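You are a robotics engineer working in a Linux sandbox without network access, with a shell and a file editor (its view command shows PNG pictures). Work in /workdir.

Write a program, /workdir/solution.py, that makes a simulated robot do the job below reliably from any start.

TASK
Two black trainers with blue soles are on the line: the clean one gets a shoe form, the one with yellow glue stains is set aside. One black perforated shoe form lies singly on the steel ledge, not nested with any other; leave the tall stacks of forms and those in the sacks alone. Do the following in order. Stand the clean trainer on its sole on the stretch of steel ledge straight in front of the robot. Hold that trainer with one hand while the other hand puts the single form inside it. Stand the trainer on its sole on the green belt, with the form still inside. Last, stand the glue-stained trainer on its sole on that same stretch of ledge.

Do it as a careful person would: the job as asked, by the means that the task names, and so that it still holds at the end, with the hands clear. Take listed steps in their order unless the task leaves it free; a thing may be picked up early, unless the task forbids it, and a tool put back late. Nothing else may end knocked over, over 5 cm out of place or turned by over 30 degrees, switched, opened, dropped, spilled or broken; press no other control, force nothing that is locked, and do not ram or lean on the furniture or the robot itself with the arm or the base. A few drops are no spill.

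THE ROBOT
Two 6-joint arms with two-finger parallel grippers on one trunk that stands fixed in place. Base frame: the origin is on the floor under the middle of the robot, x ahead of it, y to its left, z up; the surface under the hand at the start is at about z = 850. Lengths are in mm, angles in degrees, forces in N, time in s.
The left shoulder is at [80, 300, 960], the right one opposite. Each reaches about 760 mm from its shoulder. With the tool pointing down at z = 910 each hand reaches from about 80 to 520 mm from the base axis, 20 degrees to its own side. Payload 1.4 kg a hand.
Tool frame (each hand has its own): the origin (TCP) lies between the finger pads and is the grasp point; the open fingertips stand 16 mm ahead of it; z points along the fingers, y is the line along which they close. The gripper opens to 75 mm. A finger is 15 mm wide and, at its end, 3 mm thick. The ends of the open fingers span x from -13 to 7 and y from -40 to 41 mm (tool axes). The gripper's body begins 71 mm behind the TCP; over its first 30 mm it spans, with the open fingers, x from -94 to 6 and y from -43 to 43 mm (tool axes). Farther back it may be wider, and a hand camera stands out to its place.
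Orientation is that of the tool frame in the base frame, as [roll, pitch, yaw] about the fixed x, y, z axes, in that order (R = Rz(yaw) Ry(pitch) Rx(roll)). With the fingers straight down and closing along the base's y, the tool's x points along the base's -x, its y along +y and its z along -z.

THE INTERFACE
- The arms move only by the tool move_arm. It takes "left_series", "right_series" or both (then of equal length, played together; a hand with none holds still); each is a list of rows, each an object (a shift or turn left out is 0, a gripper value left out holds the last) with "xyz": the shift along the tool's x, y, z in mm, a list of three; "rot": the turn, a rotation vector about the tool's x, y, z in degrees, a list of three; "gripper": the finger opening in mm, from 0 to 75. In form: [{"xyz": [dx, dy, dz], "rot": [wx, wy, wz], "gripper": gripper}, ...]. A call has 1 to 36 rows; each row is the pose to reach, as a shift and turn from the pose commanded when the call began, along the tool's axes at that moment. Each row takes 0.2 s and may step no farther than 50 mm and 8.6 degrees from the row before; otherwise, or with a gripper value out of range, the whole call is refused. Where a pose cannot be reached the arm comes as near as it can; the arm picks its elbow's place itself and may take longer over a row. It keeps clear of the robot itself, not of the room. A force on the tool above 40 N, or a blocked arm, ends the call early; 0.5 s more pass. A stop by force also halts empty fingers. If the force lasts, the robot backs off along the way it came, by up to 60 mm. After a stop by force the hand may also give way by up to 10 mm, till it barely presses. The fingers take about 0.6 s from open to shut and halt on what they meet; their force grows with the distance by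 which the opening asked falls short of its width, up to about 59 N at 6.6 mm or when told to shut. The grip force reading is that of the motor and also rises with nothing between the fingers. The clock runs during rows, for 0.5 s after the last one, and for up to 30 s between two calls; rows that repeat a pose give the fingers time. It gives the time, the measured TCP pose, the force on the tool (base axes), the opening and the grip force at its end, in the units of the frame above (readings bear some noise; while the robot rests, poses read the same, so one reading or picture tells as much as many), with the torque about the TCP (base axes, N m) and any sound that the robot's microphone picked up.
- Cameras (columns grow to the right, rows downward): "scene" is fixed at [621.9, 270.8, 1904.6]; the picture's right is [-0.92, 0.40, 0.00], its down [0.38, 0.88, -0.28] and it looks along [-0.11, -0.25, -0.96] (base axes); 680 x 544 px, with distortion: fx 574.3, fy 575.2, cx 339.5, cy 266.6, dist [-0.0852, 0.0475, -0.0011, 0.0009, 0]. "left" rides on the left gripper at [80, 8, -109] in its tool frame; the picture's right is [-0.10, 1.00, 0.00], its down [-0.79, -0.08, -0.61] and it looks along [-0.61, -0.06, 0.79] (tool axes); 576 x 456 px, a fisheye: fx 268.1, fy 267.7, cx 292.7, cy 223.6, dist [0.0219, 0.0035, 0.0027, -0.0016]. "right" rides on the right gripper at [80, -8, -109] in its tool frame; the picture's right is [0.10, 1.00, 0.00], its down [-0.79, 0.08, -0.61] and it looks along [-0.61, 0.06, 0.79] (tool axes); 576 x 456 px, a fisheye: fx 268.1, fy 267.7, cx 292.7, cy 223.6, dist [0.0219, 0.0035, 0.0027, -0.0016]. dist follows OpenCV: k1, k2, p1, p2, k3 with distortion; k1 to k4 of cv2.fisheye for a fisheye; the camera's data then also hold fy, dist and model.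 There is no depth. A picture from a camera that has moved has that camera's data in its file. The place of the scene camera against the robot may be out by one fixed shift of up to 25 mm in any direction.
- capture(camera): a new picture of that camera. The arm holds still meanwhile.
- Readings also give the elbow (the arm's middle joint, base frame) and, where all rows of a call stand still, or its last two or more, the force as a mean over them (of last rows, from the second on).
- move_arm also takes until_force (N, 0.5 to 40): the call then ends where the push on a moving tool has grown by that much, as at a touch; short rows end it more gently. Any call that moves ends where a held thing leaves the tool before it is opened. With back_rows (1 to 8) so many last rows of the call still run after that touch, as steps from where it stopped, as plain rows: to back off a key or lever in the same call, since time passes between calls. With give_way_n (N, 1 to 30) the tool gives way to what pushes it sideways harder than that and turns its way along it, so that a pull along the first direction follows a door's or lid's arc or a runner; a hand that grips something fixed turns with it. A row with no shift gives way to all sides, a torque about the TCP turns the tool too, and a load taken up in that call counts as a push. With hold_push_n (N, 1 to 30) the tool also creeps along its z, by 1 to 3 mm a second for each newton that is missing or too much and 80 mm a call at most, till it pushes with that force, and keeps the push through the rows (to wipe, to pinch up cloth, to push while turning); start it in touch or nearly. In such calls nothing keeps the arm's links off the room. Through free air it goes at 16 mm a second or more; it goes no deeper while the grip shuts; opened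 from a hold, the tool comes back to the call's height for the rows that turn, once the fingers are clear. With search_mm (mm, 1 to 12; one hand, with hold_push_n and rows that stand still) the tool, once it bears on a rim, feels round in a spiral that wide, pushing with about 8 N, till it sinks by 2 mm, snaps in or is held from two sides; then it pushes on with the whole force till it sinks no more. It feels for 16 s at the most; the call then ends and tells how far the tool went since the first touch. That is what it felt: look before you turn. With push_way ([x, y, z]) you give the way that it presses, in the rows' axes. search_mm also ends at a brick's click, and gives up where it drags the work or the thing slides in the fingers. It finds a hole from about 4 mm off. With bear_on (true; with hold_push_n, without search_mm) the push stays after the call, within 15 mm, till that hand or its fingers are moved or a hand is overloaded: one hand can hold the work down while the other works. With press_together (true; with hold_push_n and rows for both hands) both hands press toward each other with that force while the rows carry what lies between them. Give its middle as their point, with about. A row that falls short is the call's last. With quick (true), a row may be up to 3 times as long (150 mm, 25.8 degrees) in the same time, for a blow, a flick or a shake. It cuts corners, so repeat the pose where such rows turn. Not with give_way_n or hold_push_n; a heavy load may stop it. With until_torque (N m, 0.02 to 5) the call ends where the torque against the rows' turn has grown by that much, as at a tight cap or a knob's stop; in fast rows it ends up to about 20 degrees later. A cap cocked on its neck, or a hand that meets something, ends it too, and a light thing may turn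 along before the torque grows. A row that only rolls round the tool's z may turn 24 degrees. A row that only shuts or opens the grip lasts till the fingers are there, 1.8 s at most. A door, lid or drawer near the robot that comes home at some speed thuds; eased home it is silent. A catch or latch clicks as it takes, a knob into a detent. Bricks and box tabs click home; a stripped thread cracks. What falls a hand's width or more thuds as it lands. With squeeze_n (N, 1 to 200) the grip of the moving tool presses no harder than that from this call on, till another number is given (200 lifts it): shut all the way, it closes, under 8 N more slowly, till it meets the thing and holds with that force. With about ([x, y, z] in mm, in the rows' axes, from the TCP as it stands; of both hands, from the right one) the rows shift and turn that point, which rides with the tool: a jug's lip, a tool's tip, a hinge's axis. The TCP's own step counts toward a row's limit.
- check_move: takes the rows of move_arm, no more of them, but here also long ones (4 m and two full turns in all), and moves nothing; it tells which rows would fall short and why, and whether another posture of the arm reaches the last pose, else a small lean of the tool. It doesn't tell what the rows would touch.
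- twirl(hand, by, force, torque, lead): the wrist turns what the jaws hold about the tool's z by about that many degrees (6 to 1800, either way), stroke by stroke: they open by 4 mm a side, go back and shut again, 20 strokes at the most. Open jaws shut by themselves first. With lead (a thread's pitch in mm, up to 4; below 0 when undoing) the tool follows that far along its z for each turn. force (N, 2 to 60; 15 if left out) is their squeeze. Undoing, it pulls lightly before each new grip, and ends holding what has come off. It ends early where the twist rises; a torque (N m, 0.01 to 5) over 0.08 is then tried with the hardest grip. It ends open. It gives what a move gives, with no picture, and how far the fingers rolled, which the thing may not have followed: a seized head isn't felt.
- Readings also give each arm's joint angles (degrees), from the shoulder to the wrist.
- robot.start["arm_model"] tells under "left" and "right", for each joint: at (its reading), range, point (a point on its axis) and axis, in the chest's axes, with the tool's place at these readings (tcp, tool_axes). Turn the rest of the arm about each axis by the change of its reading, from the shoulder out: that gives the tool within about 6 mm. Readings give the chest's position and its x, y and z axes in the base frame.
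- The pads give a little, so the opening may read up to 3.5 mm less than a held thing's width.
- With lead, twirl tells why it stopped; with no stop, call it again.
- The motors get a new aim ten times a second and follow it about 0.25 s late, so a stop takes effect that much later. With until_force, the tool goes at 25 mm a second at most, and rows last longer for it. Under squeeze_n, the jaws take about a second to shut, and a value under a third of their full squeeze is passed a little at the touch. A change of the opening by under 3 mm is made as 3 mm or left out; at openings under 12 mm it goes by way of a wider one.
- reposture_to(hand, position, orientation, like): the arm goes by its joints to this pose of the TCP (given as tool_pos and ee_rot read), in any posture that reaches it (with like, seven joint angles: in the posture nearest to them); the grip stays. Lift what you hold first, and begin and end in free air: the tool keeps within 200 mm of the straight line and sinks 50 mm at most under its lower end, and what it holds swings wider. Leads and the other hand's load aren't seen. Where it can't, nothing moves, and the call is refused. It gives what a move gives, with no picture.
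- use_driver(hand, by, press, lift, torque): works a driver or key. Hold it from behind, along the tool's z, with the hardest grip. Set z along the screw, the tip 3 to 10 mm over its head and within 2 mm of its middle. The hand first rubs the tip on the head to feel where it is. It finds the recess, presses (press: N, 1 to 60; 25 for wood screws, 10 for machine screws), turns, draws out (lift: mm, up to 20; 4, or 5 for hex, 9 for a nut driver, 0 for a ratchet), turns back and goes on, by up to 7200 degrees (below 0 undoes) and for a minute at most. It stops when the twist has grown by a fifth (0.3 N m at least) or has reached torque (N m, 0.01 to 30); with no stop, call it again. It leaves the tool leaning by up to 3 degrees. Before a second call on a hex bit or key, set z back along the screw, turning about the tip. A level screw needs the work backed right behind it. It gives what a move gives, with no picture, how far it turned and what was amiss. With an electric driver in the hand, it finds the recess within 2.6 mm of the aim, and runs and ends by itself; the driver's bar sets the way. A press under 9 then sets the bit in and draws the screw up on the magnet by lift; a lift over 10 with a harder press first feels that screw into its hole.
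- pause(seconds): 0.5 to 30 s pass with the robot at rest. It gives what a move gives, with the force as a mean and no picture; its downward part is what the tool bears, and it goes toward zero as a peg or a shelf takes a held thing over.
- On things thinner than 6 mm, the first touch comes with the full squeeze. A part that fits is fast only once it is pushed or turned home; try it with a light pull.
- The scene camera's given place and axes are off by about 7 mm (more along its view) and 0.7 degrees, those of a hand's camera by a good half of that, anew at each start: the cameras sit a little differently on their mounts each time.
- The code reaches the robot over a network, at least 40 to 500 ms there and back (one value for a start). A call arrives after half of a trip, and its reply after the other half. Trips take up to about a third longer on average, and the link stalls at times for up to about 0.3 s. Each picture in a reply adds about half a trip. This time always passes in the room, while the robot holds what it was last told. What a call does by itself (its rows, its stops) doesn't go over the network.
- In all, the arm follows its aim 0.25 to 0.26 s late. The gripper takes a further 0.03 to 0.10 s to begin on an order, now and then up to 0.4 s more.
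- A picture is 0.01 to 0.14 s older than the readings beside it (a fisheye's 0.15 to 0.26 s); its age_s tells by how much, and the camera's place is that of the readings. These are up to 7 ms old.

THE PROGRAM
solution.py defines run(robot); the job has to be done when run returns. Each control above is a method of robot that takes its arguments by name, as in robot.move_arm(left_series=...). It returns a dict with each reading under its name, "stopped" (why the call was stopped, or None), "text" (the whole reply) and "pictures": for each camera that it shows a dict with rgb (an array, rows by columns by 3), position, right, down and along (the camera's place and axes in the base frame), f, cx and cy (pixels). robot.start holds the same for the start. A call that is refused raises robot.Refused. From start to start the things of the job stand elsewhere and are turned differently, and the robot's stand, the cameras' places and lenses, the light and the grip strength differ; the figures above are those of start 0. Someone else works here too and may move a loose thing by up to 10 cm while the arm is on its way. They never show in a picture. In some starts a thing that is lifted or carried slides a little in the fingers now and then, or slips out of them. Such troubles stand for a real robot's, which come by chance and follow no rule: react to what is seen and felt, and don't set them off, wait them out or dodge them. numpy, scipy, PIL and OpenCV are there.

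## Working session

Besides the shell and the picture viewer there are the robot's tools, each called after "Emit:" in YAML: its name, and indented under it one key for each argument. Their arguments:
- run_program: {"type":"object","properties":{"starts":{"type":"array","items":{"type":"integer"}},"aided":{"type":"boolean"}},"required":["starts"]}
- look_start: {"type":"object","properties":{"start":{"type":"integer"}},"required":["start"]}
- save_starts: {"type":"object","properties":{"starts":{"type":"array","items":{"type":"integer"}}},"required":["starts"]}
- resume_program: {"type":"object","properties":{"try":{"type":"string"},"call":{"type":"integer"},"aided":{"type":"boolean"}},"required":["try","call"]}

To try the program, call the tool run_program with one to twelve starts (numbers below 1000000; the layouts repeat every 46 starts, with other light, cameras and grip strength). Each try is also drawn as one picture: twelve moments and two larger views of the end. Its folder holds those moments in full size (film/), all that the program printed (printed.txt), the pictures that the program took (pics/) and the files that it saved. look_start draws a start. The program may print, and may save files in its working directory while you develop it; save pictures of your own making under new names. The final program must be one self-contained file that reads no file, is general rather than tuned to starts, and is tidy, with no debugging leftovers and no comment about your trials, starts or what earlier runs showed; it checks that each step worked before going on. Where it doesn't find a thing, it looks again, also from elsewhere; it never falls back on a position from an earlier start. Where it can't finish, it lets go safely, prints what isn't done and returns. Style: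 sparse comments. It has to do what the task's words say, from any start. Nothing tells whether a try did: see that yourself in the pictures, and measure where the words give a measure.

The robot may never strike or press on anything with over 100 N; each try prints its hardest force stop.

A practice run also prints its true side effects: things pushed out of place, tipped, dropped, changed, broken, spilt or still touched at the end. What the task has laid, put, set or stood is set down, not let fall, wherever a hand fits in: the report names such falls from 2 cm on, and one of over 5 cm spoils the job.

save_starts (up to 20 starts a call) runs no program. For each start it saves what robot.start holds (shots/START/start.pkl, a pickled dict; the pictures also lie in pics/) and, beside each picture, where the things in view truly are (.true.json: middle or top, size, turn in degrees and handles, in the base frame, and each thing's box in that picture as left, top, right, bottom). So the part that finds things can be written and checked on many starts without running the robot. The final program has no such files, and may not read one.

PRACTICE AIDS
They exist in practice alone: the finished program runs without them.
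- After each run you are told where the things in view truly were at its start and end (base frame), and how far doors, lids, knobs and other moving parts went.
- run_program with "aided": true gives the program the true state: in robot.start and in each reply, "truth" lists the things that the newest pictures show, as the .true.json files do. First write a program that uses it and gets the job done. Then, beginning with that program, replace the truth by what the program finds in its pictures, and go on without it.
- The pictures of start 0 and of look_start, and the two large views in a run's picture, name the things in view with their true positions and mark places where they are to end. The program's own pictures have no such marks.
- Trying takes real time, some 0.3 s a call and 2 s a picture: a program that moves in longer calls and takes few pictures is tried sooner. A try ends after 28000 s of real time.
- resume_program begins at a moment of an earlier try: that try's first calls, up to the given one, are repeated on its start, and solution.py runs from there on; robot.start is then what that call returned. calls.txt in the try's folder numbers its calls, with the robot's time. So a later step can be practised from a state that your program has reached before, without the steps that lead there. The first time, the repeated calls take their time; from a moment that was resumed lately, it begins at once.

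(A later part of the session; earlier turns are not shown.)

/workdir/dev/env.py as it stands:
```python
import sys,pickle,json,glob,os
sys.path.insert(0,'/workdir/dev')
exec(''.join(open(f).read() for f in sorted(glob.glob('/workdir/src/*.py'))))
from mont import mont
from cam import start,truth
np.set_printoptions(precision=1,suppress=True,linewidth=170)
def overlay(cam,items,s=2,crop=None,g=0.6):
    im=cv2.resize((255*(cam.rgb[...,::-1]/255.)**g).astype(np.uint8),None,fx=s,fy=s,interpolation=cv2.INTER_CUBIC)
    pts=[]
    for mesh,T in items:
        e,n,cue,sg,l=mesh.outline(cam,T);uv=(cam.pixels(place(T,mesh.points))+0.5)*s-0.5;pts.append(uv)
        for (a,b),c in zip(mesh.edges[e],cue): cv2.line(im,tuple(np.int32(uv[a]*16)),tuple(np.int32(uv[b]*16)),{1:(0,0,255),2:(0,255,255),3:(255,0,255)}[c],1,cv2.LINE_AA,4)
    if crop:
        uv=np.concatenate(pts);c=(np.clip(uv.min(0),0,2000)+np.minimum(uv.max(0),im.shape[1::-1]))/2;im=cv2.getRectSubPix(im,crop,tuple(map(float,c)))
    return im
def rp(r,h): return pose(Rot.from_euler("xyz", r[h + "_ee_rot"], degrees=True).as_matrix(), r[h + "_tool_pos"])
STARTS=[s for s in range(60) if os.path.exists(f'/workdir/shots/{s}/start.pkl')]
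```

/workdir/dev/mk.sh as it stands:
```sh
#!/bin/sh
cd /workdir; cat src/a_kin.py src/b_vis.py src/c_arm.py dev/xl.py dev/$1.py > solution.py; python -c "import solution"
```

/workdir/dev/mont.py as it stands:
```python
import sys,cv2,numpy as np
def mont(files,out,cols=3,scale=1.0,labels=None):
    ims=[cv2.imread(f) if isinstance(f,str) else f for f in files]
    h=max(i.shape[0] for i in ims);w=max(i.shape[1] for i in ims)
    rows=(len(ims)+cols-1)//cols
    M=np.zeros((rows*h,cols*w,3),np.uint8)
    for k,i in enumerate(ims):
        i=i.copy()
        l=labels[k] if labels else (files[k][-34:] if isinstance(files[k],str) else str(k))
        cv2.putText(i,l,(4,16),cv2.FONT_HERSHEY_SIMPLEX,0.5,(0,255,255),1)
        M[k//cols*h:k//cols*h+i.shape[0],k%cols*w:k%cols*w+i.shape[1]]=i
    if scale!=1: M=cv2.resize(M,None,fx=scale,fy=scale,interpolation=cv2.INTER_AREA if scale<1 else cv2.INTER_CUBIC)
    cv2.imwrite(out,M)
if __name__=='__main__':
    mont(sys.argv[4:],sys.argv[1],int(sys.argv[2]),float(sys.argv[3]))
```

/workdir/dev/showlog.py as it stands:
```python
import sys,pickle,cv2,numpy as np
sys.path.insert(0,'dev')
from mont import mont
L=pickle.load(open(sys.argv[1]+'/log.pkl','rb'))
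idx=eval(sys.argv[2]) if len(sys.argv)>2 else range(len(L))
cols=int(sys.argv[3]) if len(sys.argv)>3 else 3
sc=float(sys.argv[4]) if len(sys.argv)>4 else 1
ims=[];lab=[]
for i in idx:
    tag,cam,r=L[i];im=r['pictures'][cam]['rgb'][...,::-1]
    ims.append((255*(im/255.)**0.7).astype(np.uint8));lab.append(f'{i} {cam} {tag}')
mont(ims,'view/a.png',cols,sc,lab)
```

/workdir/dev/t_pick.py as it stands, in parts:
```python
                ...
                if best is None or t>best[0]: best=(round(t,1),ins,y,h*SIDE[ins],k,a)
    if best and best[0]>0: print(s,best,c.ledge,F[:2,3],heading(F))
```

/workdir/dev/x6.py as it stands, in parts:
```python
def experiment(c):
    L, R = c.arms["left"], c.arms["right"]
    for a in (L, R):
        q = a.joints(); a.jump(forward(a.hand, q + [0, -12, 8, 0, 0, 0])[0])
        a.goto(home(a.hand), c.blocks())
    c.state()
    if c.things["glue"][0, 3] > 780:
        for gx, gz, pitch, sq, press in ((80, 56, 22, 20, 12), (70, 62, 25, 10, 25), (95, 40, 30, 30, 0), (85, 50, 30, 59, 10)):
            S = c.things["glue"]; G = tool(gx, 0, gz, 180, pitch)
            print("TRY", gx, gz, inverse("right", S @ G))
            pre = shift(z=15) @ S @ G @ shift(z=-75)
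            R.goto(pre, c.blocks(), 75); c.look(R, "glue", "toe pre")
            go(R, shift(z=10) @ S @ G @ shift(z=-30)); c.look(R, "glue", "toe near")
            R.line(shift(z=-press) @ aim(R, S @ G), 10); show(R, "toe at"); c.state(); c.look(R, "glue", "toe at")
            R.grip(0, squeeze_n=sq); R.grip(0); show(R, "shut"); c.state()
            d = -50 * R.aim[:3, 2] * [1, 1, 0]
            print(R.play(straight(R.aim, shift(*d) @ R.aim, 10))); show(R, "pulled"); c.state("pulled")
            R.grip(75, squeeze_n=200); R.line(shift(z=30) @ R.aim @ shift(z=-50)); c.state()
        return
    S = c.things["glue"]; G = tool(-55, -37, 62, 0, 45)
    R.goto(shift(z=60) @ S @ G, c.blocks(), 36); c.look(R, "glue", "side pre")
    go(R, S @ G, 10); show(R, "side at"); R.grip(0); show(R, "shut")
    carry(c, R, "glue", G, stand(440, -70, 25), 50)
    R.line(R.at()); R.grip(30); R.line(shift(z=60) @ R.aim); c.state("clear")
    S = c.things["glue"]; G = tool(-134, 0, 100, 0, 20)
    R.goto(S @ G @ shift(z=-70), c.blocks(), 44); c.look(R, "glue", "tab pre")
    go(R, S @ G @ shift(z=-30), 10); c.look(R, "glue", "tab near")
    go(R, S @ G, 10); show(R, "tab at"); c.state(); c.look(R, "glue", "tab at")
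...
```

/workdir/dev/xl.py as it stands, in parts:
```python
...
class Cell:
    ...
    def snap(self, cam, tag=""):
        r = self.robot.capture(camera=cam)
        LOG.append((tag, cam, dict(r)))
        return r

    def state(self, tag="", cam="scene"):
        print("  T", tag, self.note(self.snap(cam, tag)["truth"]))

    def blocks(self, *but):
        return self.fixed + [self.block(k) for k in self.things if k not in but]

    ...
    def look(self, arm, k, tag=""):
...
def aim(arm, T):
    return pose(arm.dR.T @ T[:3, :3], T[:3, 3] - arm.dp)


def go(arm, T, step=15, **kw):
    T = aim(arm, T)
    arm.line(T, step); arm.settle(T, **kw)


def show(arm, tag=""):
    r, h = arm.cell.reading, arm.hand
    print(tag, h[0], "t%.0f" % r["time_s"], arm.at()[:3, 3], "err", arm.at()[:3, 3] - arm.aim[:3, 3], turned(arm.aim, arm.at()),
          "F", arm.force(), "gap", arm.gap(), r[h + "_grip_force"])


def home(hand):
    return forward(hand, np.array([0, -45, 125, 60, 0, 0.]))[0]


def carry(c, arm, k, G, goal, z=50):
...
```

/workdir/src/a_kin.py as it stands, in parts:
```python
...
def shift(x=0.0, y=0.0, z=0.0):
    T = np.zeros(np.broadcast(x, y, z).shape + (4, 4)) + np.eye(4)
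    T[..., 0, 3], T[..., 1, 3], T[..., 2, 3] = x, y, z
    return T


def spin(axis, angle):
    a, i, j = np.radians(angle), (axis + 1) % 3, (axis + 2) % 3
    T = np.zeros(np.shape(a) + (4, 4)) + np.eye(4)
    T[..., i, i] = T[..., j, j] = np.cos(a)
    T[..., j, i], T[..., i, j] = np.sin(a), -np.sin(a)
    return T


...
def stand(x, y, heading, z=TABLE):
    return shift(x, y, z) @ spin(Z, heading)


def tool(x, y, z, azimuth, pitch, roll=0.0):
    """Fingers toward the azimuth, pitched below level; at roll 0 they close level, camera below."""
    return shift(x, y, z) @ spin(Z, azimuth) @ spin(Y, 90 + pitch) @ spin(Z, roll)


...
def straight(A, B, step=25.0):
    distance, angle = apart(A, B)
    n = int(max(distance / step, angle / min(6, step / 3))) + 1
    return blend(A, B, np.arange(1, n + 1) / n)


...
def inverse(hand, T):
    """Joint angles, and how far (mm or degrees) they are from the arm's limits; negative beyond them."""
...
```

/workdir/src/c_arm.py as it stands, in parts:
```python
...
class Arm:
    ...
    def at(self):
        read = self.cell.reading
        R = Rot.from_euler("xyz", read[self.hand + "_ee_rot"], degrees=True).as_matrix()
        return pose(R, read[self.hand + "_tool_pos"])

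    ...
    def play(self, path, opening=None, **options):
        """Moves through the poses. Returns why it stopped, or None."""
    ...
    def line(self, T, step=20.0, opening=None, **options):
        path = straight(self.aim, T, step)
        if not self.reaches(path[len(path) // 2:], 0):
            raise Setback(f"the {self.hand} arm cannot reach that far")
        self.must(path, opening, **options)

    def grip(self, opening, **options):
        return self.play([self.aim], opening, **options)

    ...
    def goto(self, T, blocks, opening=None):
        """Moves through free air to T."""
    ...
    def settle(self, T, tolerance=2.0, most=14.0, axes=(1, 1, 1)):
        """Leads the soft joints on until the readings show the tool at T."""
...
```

```bash
cd /workdir; sed -i 's/if best and best\[0\]>0:/if best:/' dev/t_pick.py; timeout 200 python dev/t_pick.py; python - <<'E'
exec(open('dev/env.py').read())
for pp in (55,63):
  H = tool(-42, 0, 0, 0, pp) @ shift(z=-16)
  for S in (stand(420,120,25),stand(420,120,55),stand(420,200,55),stand(420,50,55),stand(400,120,80)):
    Ts=np.array([S@shift(x,0,z)@spin(Y,p)@shift(33,0,-4)@H for p,x,z in ((42,-70,130),(40,-60,80),(25,-50,70))])
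    print(pp,S[:2,3],inverse('left',Ts)[1],inverse('left',Ts)[0][0])
E
```

```text
1 (np.float64(-91.9), 'right', 130, -25, 'glue', 'right') [430.0, -50.0] [414. -43.] 26.999999999999996
2 (np.float64(-309.9), 'right', 130, -25, 'glue', 'right') [430.0, -50.0] [370. -28.] 45.0
10 (np.float64(-8.5), 'right', -200, -25, 'glue', 'right') [430.0, -50.0] [423. -21.] -5.0
18 (np.float64(-345.5), 'right', 190, -40, 'glue', 'right') [430.0, 50.0] [390.   3.] 59.00000000000001
19 (np.float64(-59.9), 'left', -80, 25, 'glue', 'right') [430.0, 0.0] [472. 100.] -26.0
20 (np.float64(-72.4), 'right', 100, -25, 'clean', 'left') [430.0, -50.0] [ 464. -101.] 90.0
22 (np.float64(-265.3), 'right', 190, -25, 'glue', 'left') [430.0, 50.0] [432.  12.] 50.0
28 (np.float64(-104.6), 'left', -110, 40, 'glue', 'right') [480.0, 0.0] [532.  89.] -24.000000000000004
29 (np.float64(-249.2), 'right', -80, -25, 'glue', 'left') [430.0, 50.0] [438. 144.] 35.0
36 (np.float64(-323.0), 'left', -140, 25, 'glue', 'right') [430.0, 0.0] [458.  57.] -98.00000000000003
37 (np.float64(-157.3), 'left', -80, 25, 'glue', 'left') [430.0, 150.0] [377. 289.] -68.0
39 (np.float64(-221.5), 'left', -200, 25, 'clean', 'right') [430.0, -50.0] [419.  69.] 1.0
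44 (np.float64(-65.5), 'left', 100, 25, 'glue', 'left') [430.0, 150.0] [410. 285.] -64.0
55 [420. 120.] [-2.4 10.2 22.8] [-28.2  29.7  64.1  90.4  -5.6 -53. ]
55 [420. 120.] [ 0.7 12.3 14.4] [-28.6  30.4  63.   87.3  -7.  -83.5]
55 [420. 200.] [ 3.  14.6 20.2] [-17.6  22.6  74.6  85.   -6.7 -72.5]
55 [420.  50.] [-6.2  7.3  6.1] [-36.6  42.5  43.1  94.2  -7.  -91.6]
55 [400. 120.] [5.9 8.6 3.1] [ -29.9   26.2   69.4   82.1   -6.6 -110. ]
63 [420. 120.] [-8.4  4.1 17.3] [-25.5  35.4  57.8  96.4 -11.5 -49.5]
63 [420. 120.] [ 0.7 12.  14.9] [-25.2  31.5  63.8  87.3 -14.8 -79.9]
63 [420. 200.] [ 1.  12.3 18.7] [-14.1  25.3  73.2  87.  -14.  -68.5]
63 [420.  50.] [-3.5  8.9  8.6] [-33.5  41.6  47.3  91.5 -15.  -88.5]
63 [400. 120.] [10.9 11.7  6.9] [ -26.5   23.4   75.9   76.3  -14.4 -107.1]
```

```bash
cd /workdir; python - <<'E'
s=open('dev/x6.py').read()
a=s.index('    S = c.things["glue"]; G = tool(-55')
s=s[:a]+'''    H = tool(-42, 0, 0, 0, 62) @ shift(z=-16)

    def pick():
        F = c.things["form"]
        L.goto(shift(z=55) @ F @ H, c.blocks(), 75); c.look(L, "form", "f over")
        go(L, shift(z=10) @ F @ H); c.look(L, "form", "f near")
        go(L, shift(z=3) @ F @ H, axes=(1, 1, 0)); L.line(shift(z=-9) @ L.aim); show(L, "down"); c.look(L, "form", "f down")
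        L.grip(0, squeeze_n=25); L.grip(0); show(L, "shut"); c.state()

    pick()
    carry(c, L, "form", H, stand(365, 215, -10), 30); L.grip(75); L.line(shift(z=70) @ L.aim); L.goto(home("left"), c.fixed); c.state()
    S = c.things["glue"]; G = tool(-55, -37, 62, 0, 45)
    R.goto(shift(z=60) @ S @ G, c.blocks(), 36); c.look(R, "glue", "side pre")
    go(R, S @ G, 10); show(R, "side at"); R.grip(0); show(R, "shut")
    carry(c, R, "glue", G, stand(440, 90, 60), 50)
    R.line(R.at()); R.grip(30); R.line(shift(z=60) @ R.aim); c.state("clear")
    S = c.things["glue"]; G = tool(-134, 0, 100, 0, 10)
    R.goto(S @ G @ shift(z=-70), c.blocks(), 44); c.look(R, "glue", "tab pre")
    go(R, S @ G @ shift(z=-30), 10); c.look(R, "glue", "tab near")
    go(R, S @ G, 10); show(R, "tab at"); c.state(); c.look(R, "glue", "tab at")
    R.grip(0); show(R, "shut"); c.state(); c.snap("right", "shut")
    pick()
    L.line(shift(z=40) @ L.aim); show(L, "lift"); c.state("lift", "left")
    L.line(shift(z=80) @ L.aim); c.state("lift")
'''
open('dev/x6.py','w').write(s)
E
dev/mk.sh x6
```

```text
(no output)
```

Emit:
run_program:
  starts: [19,9]
  aided: true

```text
start 19: the program ran to its end; ended at 91 s after 79 calls; force stops 0; side effects: shoe is still touched; picture: runs/013_start19/film.png
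truly, at the start (base frame, mm): trainer middle [694.0, 129.0, 903.0], turned 154.0 degrees; steel ledge top [430.0, 0.0, 850.0], turned -90.0 degrees; shoe form middle [472.0, 100.0, 869.0], turned -116.0 degrees; green belt top [840.0, 150.0, 848.0], turned -90.0 degrees; glue-stained trainer middle [704.0, -124.0, 903.0], turned -84.0 degrees; shoe form middle [427.0, -395.0, 869.0], turned -100.0 degrees; shoe form middle [427.0, -395.0, 877.0], turned -100.0 degrees; shoe form middle [427.0, -395.0, 884.0], turned -100.0 degrees; shoe form middle [427.0, -395.0, 892.0], turned -100.0 degrees; shoe form middle [427.0, -395.0, 899.0], turned -100.0 degrees; shoe form middle [427.0, -395.0, 906.0], turned -100.0 degrees; shoe form middle [427.0, -395.0, 914.0], turned -100.0 degrees; shoe form middle [427.0, -395.0, 921.0], turned -100.0 degrees; shoe form middle [436.0, 346.0, 884.0], turned -78.0 degrees; shoe form middle [436.0, 346.0, 892.0], turned -78.0 degrees; shoe form middle [436.0, 346.0, 877.0], turned -78.0 degrees
truly, at the end (base frame, mm): trainer middle [667.0, 175.0, 903.0], turned 93.0 degrees; steel ledge top [430.0, 0.0, 850.0], turned -90.0 degrees; shoe form middle [397.0, 193.0, 869.0], turned -72.0 degrees; green belt top [840.0, 150.0, 848.0], turned -90.0 degrees; glue-stained trainer middle [452.0, 85.0, 914.0], turned -26.0 degrees; lacing dial middle [475.0, 126.0, 942.0], turned to 0.0 degrees (shut 0.0, open 180.0); shoe tongue middle [453.0, 87.0, 927.0], turned to -18.5 degrees (shut -62.0, open 60.0); shoe form middle [436.0, 346.0, 929.0], turned -78.0 degrees; shoe form middle [436.0, 346.0, 921.0], turned -78.0 degrees; shoe form middle [436.0, 346.0, 914.0], turned -78.0 degrees; shoe form middle [436.0, 346.0, 936.0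], turned -78.0 degrees; shoe form middle [436.0, 346.0, 906.0], turned -78.0 degrees; shoe form middle [436.0, 346.0, 944.0], turned -78.0 degrees; shoe form middle [436.0, 346.0, 899.0], turned -78.0 degrees; shoe form middle [436.0, 346.0, 951.0], turned -78.0 degrees; shoe form middle [436.0, 346.0, 892.0], turned -78.0 degrees
truly, parts that move: shoe tongue turns from -62 (shut) to 60 (open) degrees: -21.4 at the start, -21.4 to -18.4 on the way, -18.5 at the end; lacing dial turns from 0 (shut) to 180 (open) degrees: 0 at the start, 0 to 0 on the way, 0 at the end
7, 175, 903] h-177 t0 z[848, 959] | form [406, 159, 869] h-10 t0 z[850, 889] | glue [438, 69, 927] h58 t7 z[858, 995] | tongue -20.8
down r t58 [449.2  30.7 927.7] err [ 4.7  6.8 18.7] [ 2.6 -1.7  0.3] F [2.4 0.9 4.8] gap 4.7 57.0
  T clear form [409, 178, 869] h-6 t0 z[850, 889] | glue [452, 84, 913] h61 t13 z[848, 979] | tongue -20.2
  look tab pre 0.43 drot [-7.1 -1.4  2.7] dp [ -2.6  -4.7 -11.8] tcp in thing [-207.4   -0.1   98.7] z [ 9.6  0.2 -2.7]
  look tab near 0.37 drot [-1.5 -2.9 -2.2] dp [ -2.2   4.7 -19.3] tcp in thing [-153.8    3.5   99.1] z [ 9.9 -0.8 -0.7]
tab at r t74 [388.5 -37.9 966. ] err [-1.1 -2.  -0.5] [ 0.1  0.1 -0.3] F [-3.3 -2.4  0.5] gap 43.7 0.0
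  T  tongue -20.2
  look tab at 0.34 drot [ 0.2 -7.2 -1.7] dp [ -3.7   1.  -19.9] tcp in thing [-138.5   -0.7   98.1] z [ 9.9 -0.  -1.1]
shut r t76 [387.8 -38.2 963.1] err [-1.8 -2.3 -3.4] [-0.   0.9 -0.3] F [-2.6  0.1  0.6] gap 13.8 57.3
  T  form [404, 184, 869] h-5 t0 z[850, 889] | glue [450, 86, 914] h65 t6 z[847, 982] | tongue -18.5
  look f over 0.72 drot [1.6 0.6 1.2] dp [ 0.5  1.9 -3.9] tcp in thing [-51.3   3.6  65.8] z [ 4.6  0.3 -8.9]
  look f near 0.51 drot [-0.9  0.7 -1.6] dp [-6.   2.7  4.4] tcp in thing [-54.9   1.2  32.3] z [ 4.7 -0.6 -8.8]
down l t85 [359.  186.1 868.7] err [-1.7  0.5 15. ] [-0.1 -0.4 -0.4] F [-7.4  4.2 13.7] gap 74.6 0.1
  look f down 0.64 drot [ 0.1  0.8 -2.6] dp [-3.   3.7  4.9] tcp in thing [-48.    2.6  23.6] z [ 4.7 -0.  -8.8]
shut l t88 [368.7 181.1 868.3] err [ 8.  -4.5 14.6] [-1.1 -2.2 -0.3] F [-4.3  2.4  8.8] gap 61.1 22.2
  T  form [412, 182, 869] h-2 t0 z[850, 889] | glue [453, 85, 915] h64 t6 z[847, 983] | tongue -18.5
lift l t89 [359.4 187.  888. ] err [-1.3  1.4 -5.7] [ 0.4  0.7 -0. ] F [ 1.4 -0.7 -1.1] gap 57.5 21.0
  T lift form [401, 193, 880] h3 t8 z[851, 909] | glue [452, 85, 914] h64 t6 z[846, 981] | tongue -18.5
Traceback (most recent call last):
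  File "solution.py", line 759, in run
    experiment(Cell(robot))
    ~~~~~~~~~~^^^^^^^^^^^^^
  File "solution.py", line 808, in experiment
    L.line(shift(z=80) @ L.aim); c.state("lift")
    ~~~~~~^^^^^^^^^^^^^^^^^^^^^
  File "solution.py", line 605, in line
    self.must(path, opening, **options)
    ~~~~~~~~~^^^^^^^^^^^^^^^^^^^^^^^^^^
  File "solution.py", line 599, in must
    raise Setback(f"the {self.hand} arm stopped: {stop}")
<run_path>.Setback: the left arm stopped: stopped in row 3 (left hand): the held thing left the tool; the commanded pose is now the measured one

real s 179

start 9: the program ran to its end; ended at 86 s after 69 calls; force stops 0; side effects: none; picture: runs/013_start9/film.png
truly, at the start (base frame, mm): trainer middle [786.0, -41.0, 903.0], turned 70.0 degrees; steel ledge top [430.0, -50.0, 850.0], turned -90.0 degrees; shoe form middle [483.0, 83.0, 869.0], turned 10.0 degrees; green belt top [840.0, 100.0, 848.0], turned -90.0 degrees; glue-stained trainer middle [805.0, -302.0, 903.0], turned 69.0 degrees; shoe form middle [436.0, 296.0, 884.0], turned -78.0 degrees; shoe form middle [436.0, 296.0, 892.0], turned -78.0 degrees; shoe form middle [436.0, 296.0, 877.0], turned -78.0 degrees; shoe form middle [436.0, 296.0, 899.0], turned -78.0 degrees; shoe form middle [436.0, 296.0, 869.0], turned -78.0 degrees; shoe form middle [436.0, 296.0, 906.0], turned -78.0 degrees; shoe form middle [436.0, 296.0, 914.0], turned -78.0 degrees; shoe form middle [436.0, 296.0, 921.0], turned -78.0 degrees; shoe form middle [436.0, 296.0, 929.0], turned -78.0 degrees; shoe form middle [436.0, 296.0, 936.0], turned -78.0 degrees; shoe form middle [436.0, 296.0, 944.0], turned -78.0 degrees
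truly, at the end (base frame, mm): trainer middle [786.0, -41.0, 903.0], turned 70.0 degrees; steel ledge top [430.0, -50.0, 850.0], turned -90.0 degrees; shoe form middle [483.0, 83.0, 869.0], turned 10.0 degrees; green belt top [840.0, 100.0, 848.0], turned -90.0 degrees; glue-stained trainer middle [859.0, -309.0, 903.0], turned 62.0 degrees; lacing dial middle [815.0, -286.0, 929.0], turned to 0.0 degrees (shut 0.0, open 180.0); shoe tongue middle [856.0, -308.0, 916.0], turned to -18.9 degrees (shut -62.0, open 60.0); shoe form middle [435.0, 295.0, 1032.0], turned -77.0 degrees; shoe form middle [435.0, 295.0, 1025.0], turned -77.0 degrees; shoe form middle [435.0, 295.0, 1040.0], turned -77.0 degrees; shoe form middle [435.0, 295.0, 1018.0], turned -77.0 degrees; shoe form middle [435.0, 295.0, 1047.0], turned -77.0 degrees; shoe form middle [435.0, 295.0, 1010.0], turned -77.0 degrees; shoe form middle [435.0, 295.0, 1055.0], turned -77.0 degrees; shoe form middle [435.0, 295.0, 1003.0], turned -77.0 degrees; shoe form middle [435.0, 295.0, 1062.0], turned -77.0 degrees
truly, parts that move: lacing dial turns from 0 (shut) to 180 (open) degrees: 0 at the start, 0 to 0 on the way, 0 at the end; shoe tongue turns from -62 (shut) to 60 (open) degrees: -21.4 at the start, -21.4 to -18.8 on the way, -18.9 at the end
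t [-0.4  3.4  2. ] dp [-3.1  1.7 -5.3] tcp in thing [152.8   1.8  89.2] z [-8.9 -0.2 -4.6]
  look toe near 0.53 drot [-1.2  3.5 -0.7] dp [-3.2 -1.8 -7.7] tcp in thing [96.5  4.4 75.4] z [-9.   0.5 -4.3]
toe at r t46 [ 754.9 -272.8  922.1] err [-2.4  2.2 29.4] [-0.5 -5.2 -1.1] F [-12.   -0.5   5.6] gap 74.8 1.6
  T  glue [833, -305, 903] h156 t0 z[848, 959] | tongue -20.1
  look toe at 0.46 drot [-1.7  3.2  1.1] dp [-1.4  4.3 -6.6] tcp in thing [86.9 -0.3 67.7] z [-9.4 -0.5 -3.3]
shut r t53 [ 763.1 -276.8  936.3] err [0.4 1.7 0.8] [ 0.2 -0.2  0.4] F [-3.9 -1.1  0. ] gap 0.0 2.0
  T  glue [841, -305, 903] h153 t0 z[848, 959] | tongue -19.6
None
pulled r t55 [ 718.1 -262.7  923.2] err [  0.7  -1.6 -12.3] [-0.1  1.9  0.4] F [ 7.8  1.3 -1.2] gap 0.0 2.1
  T pulled tongue -19.5
  T  tongue -19.5
TRY 95 40 (array([  9.1,  79.9,  13.8,  31.9, -30.7,  20. ]), np.float64(-6.334097533375598))
  look toe pre 0.75 drot [-0.1  3.3  2.5] dp [-3.8  0.2 -5.3] tcp in thing [164.8   0.3  91. ] z [-8.4 -0.3 -5.4]
  look toe near 0.63 drot [-1.1  3.7  0.7] dp [  1.2   2.2 -10. ] tcp in thing [117.7  -2.4  51.3] z [-8.6  0.3 -5.1]
toe at r t70 [ 755.4 -258.6  910.8] err [ 0.2  5.5 12.8] [ 0.4 -1.4  0.2] F [-15.9  -1.7   0.8] gap 74.8 1.2
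  T  glue [843, -306, 903] h152 t0 z[848, 959] | tongue -19.5
  look toe at 0.47 drot [-0.9  2.2  1.5] dp [-0.8  1.4 -9.2] tcp in thing [100.8  -1.1  54.2] z [-8.8 -0.5 -4.6]
shut r t76 [ 760.8 -257.6  925.9] err [ 5.6  6.5 27.9] [ 0.4 -3.8  0.3] F [-1.3  1.2  3.5] gap 0.0 35.8
  T  glue [859, -309, 903] h152 t0 z[848, 959] | tongue -18.8
None
pulled r t78 [ 715.2 -246.5  887.1] err [ -0.1  -2.1 -10.9] [0.1 1.1 0.4] F [11.5  2.6 -1.1] gap 0.0 36.3
  T pulled tongue -18.9
  T  
TRY 85 50 (array([  8.2,  79.4,  13.8,  32.5, -30.7,  20.1]), np.float64(-35.18017715885003))
  look toe pre 0.74 drot [-0.   3.3  2.1] dp [-7.  -0.1 -6.3] tcp in thing [158.7  -0.  100.2] z [-8.4 -0.3 -5.4]
Traceback (most recent call last):
  File "solution.py", line 759, in run
    experiment(Cell(robot))
    ~~~~~~~~~~^^^^^^^^^^^^^
  File "solution.py", line 778, in experiment
    go(R, shift(z=10) @ S @ G @ shift(z=-30)); c.look(R, "glue", "toe near")
    ~~^^^^^^^^^^^^^^^^^^^^^^^^^^^^^^^^^^^^^^^
  File "solution.py", line 725, in go
    arm.line(T, step); arm.settle(T, **kw)
    ~~~~~~~~^^^^^^^^^
  File "solution.py", line 604, in line
    raise Setback(f"the {self.hand} arm cannot reach that far")
<run_path>.Setback: the right arm cannot reach that far

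real s 154
```

```bash
cd /workdir; ls runs | tail -2
```

```text
013_start19
013_start9
```

```bash
cd /workdir; head -24 runs/013_start19/printed.txt; echo; head -17 runs/013_start9/printed.txt; python dev/showlog.py runs/013_start19 "[i for i in range(len(L)) if L[i][1]!='scene'][1:]" 4 0.8
```

```text
left 0.7889189838022671 [-1.4  0.2 -7. ]
right 0.950809202861342 [ 0.8 -0.3 -4.9]
  T  
  look f over 0.99 drot [ 1.8  1.2 -0.5] dp [ 1.1  2.1 -0.3] tcp in thing [-53.1   4.3  69.7] z [ 4.3  0.1 -9. ]
  look f near 0.82 drot [0.9 0.4 1.1] dp [-0.7  2.2 -1.9] tcp in thing [-51.6   1.1  22.4] z [ 4.9  0.1 -8.7]
down l t22 [429.2 119.6 868.8] err [1.  0.1 8.8] [-0.2 -0.4  0.2] F [-1.2  0.7  5.1] gap 74.9 0.0
  look f down 0.77 drot [0.9 0.2 1.3] dp [-1.2  1.  -2.3] tcp in thing [-48.9   0.2  16.8] z [ 4.8  0.  -8.8]
shut l t28 [430.6 114.6 868.1] err [ 2.4 -4.9  8.1] [-1.3 -0.8 -0.2] F [-3.6  1.9  1.8] gap 0.0 3.2
  T  form [515, 82, 869] h-21 t0 z[850, 889]
lifted l t29 [425.9 119.3 887.4] err [-2.4  0.  -6.7] [-0.4  0.9 -0.1] F [ 0.6  1.  -2.4] gap 0.0 3.4
  T lifted 
carried l t32 [319.1 222.  895. ] err [ 2.9 -1.6  0.9] [-0.  -0.2 -0.6] F [ 3.5 -1.1  0.7] gap 0.0 3.4
  T carried 
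down l t34 [316.8 222.6 868.1] err [ 0.6 -1.   7. ] [-0.1 -0.3 -0.6] F [-1.8 -0.7  7.2] gap 0.0 3.8
  T  
  look side pre 0.84 drot [0.8 2.1 1.7] dp [-2.7 -7.  -8.4] tcp in thing [-59.9 -46.3 118. ] z [ 6.8  0.3 -7.3]
side at r t50 [ 657.6 -158.5  922.3] err [ 0.5  0.1 -1.1] [0.1 0.1 0.4] F [6.1 1.1 1.7] gap 35.9 0.0
shut r t51 [ 657.4 -159.6  922.3] err [ 0.3 -1.  -1.1] [-0.1  0.   0. ] F [-0.9 -0.7 -1.4] gap 4.9 56.8
lifted r t52 [ 649.5 -161.9  948.2] err [ -9.9  -2.4 -13.8] [-1.3  2.5  0.3] F [-6.1 -1.2 -4.9] gap 4.9 56.5
  T lifted glue [694, -124, 927] h6 t5 z[859, 994] | tongue -20.7
carried r t56 [442.5  16.7 944.1] err [ -2.   -7.2 -17.9] [-2.6  1.9 -1.2] F [5.6 3.5 0. ] gap 4.7 57.0
  T carried clean [667, 175, 903] h-177 t0 z[848, 959] | form [406, 159, 869] h-10 t0 z[850, 889] | glue [438, 69, 927] h58 t7 z[858, 995] | tongue -20.8
down r t58 [449.2  30.7 927.7] err [ 4.7  6.8 18.7] [ 2.6 -1.7  0.3] F [2.4 0.9 4.8] gap 4.7 57.0
  T clear form [409, 178, 869] h-6 t0 z[850, 889] | glue [452, 84, 913] h61 t13 z[848, 979] | tongue -20.2

left 0.7558924615250613 [-0.6  1.9  4.3]
right 0.9373137970998461 [-3.9  4.5  5.8]
  T  
TRY 80 56 (array([  8. ,  55.6,  64.7,  -5.5, -26.7,  11.7]), np.float64(50.19117961826464))
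  look toe pre 0.74 drot [-0.   3.3  1.2] dp [-2.8 -0.3 -5.1] tcp in thing [154.3   4.5  95.1] z [-9.  -0.1 -4.3]
  look toe near 0.62 drot [-1.1  3.1  1.8] dp [-2.1  2.8 -7.8] tcp in thing [108.4  -2.8  74.6] z [-9.3 -0.  -3.7]
toe at r t21 [ 733.1 -270.8  920.5] err [ 0.7  5.3 20.7] [-0.2 -1.9 -0. ] F [-13.7  -1.8   2.2] gap 75.1 0.2
  T  glue [816, -303, 903] h159 t0 z[848, 959] | tongue -20.6
  look toe at 0.36 drot [2.  4.3 1.1] dp [-1.6 -1.  -7.2] tcp in thing [89.7  1.4 65.5] z [-9.3 -0.1 -3.8]
shut r t29 [ 740.8 -275.9  934.8] err [ 8.4  0.2 35. ] [ 0.2 -5.  -0.4] F [-0.6  0.6  3. ] gap 0.0 10.6
  T  glue [819, -303, 903] h158 t0 z[848, 959] | tongue -20.4
None
pulled r t31 [ 698.1 -259.1  917.2] err [ 9.4 -0.6 17.4] [ 0.3 -3.6 -0.1] F [8.1 1.2 1.2] gap 0.0 11.2
  T pulled glue [816, -302, 906] h158 t3 z[844, 967] | tongue -20.4
  T  glue [819, -303, 903] h158 t0 z[848, 959] | tongue -20.4
TRY 70 62 (array([  7.3,  64.8,  42.9,  10.3, -26.3,  13.3]), np.float64(16.638941355968257))
  look toe pre 0.68 drot [-0.4  3.4  2. ] dp [-3.1  1.7 -5.3] tcp in thing [152.8   1.8  89.2] z [-8.9 -0.2 -4.6]
```

View /workdir/view/a.png

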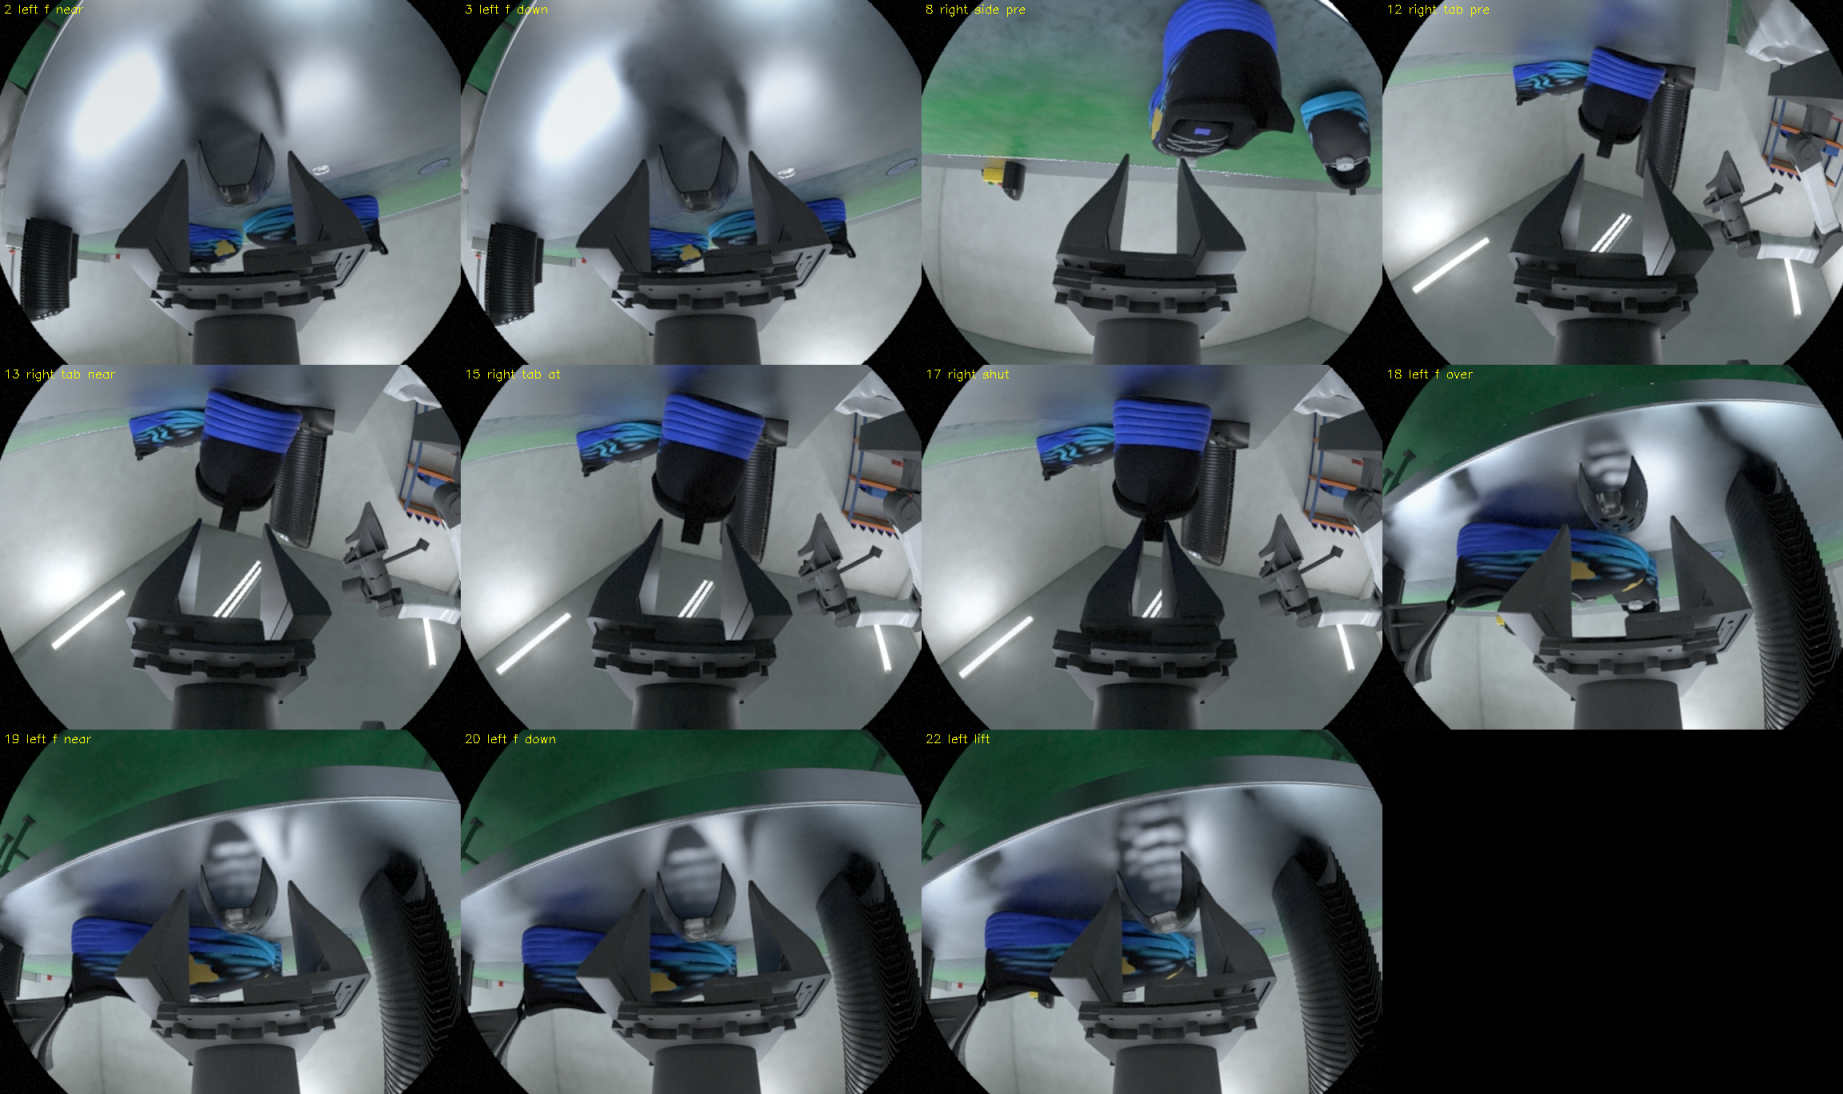

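```bash
cd /workdir
python - <<'E'
s=open('dev/x6.py').read()
a=s.index('        for gx, gz, pitch');b=s.index('        return\n')
s=s[:a]+'''        for gx, gz, pitch, sq in ((102, 37, 32, 12), (102, 37, 32, 30), (100, 44, 32, 20)):
            S = c.things["glue"]; G = tool(gx, 0, gz, 180, pitch)
            print("TRY", gx, gz, inverse("right", S @ G)[1])
            if inverse("right", S @ G)[1] < 3:
                break
            R.goto(S @ shift(65, 0, 25) @ G, c.blocks(), 75); c.look(R, "glue", "toe pre")
            go(R, S @ shift(25) @ G, most=20); c.look(R, "glue", "toe near")
            R.line(shift(*(aim(R, S @ G)[:3, 3] - R.at()[:3, 3])) @ R.aim, 10); R.settle(aim(R, S @ G), most=20); show(R, "toe at"); c.state(); c.look(R, "glue", "toe at")
            R.grip(0, squeeze_n=sq); R.grip(0); show(R, "shut"); c.state()
            d = -50 * R.aim[:3, 2] * [1, 1, 0]
            print(R.play(straight(R.aim, shift(*d) @ R.aim, 10))); show(R, "pulled"); c.state("pulled")
            R.grip(75, squeeze_n=200); R.line(shift(z=30) @ R.aim @ shift(z=-50)); c.state()
'''+s[b:]
s=s.replace("H = tool(-42, 0, 0, 0, 62)","H = tool(-28, 0, 0, 0, 62)").replace("squeeze_n=25","squeeze_n=18")
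s=s.replace('''    carry(c, R, "glue", G, stand(440, 90, 60), 50)''','''    R.line(shift(z=50) @ R.aim); R.line(stand(480, -80, 30, 900) @ G)
    carry(c, R, "glue", G, stand(440, 90, 60), 50)''')
open('dev/x6.py','w').write(s)
E
dev/mk.sh x6
```

```text
(no output)
```

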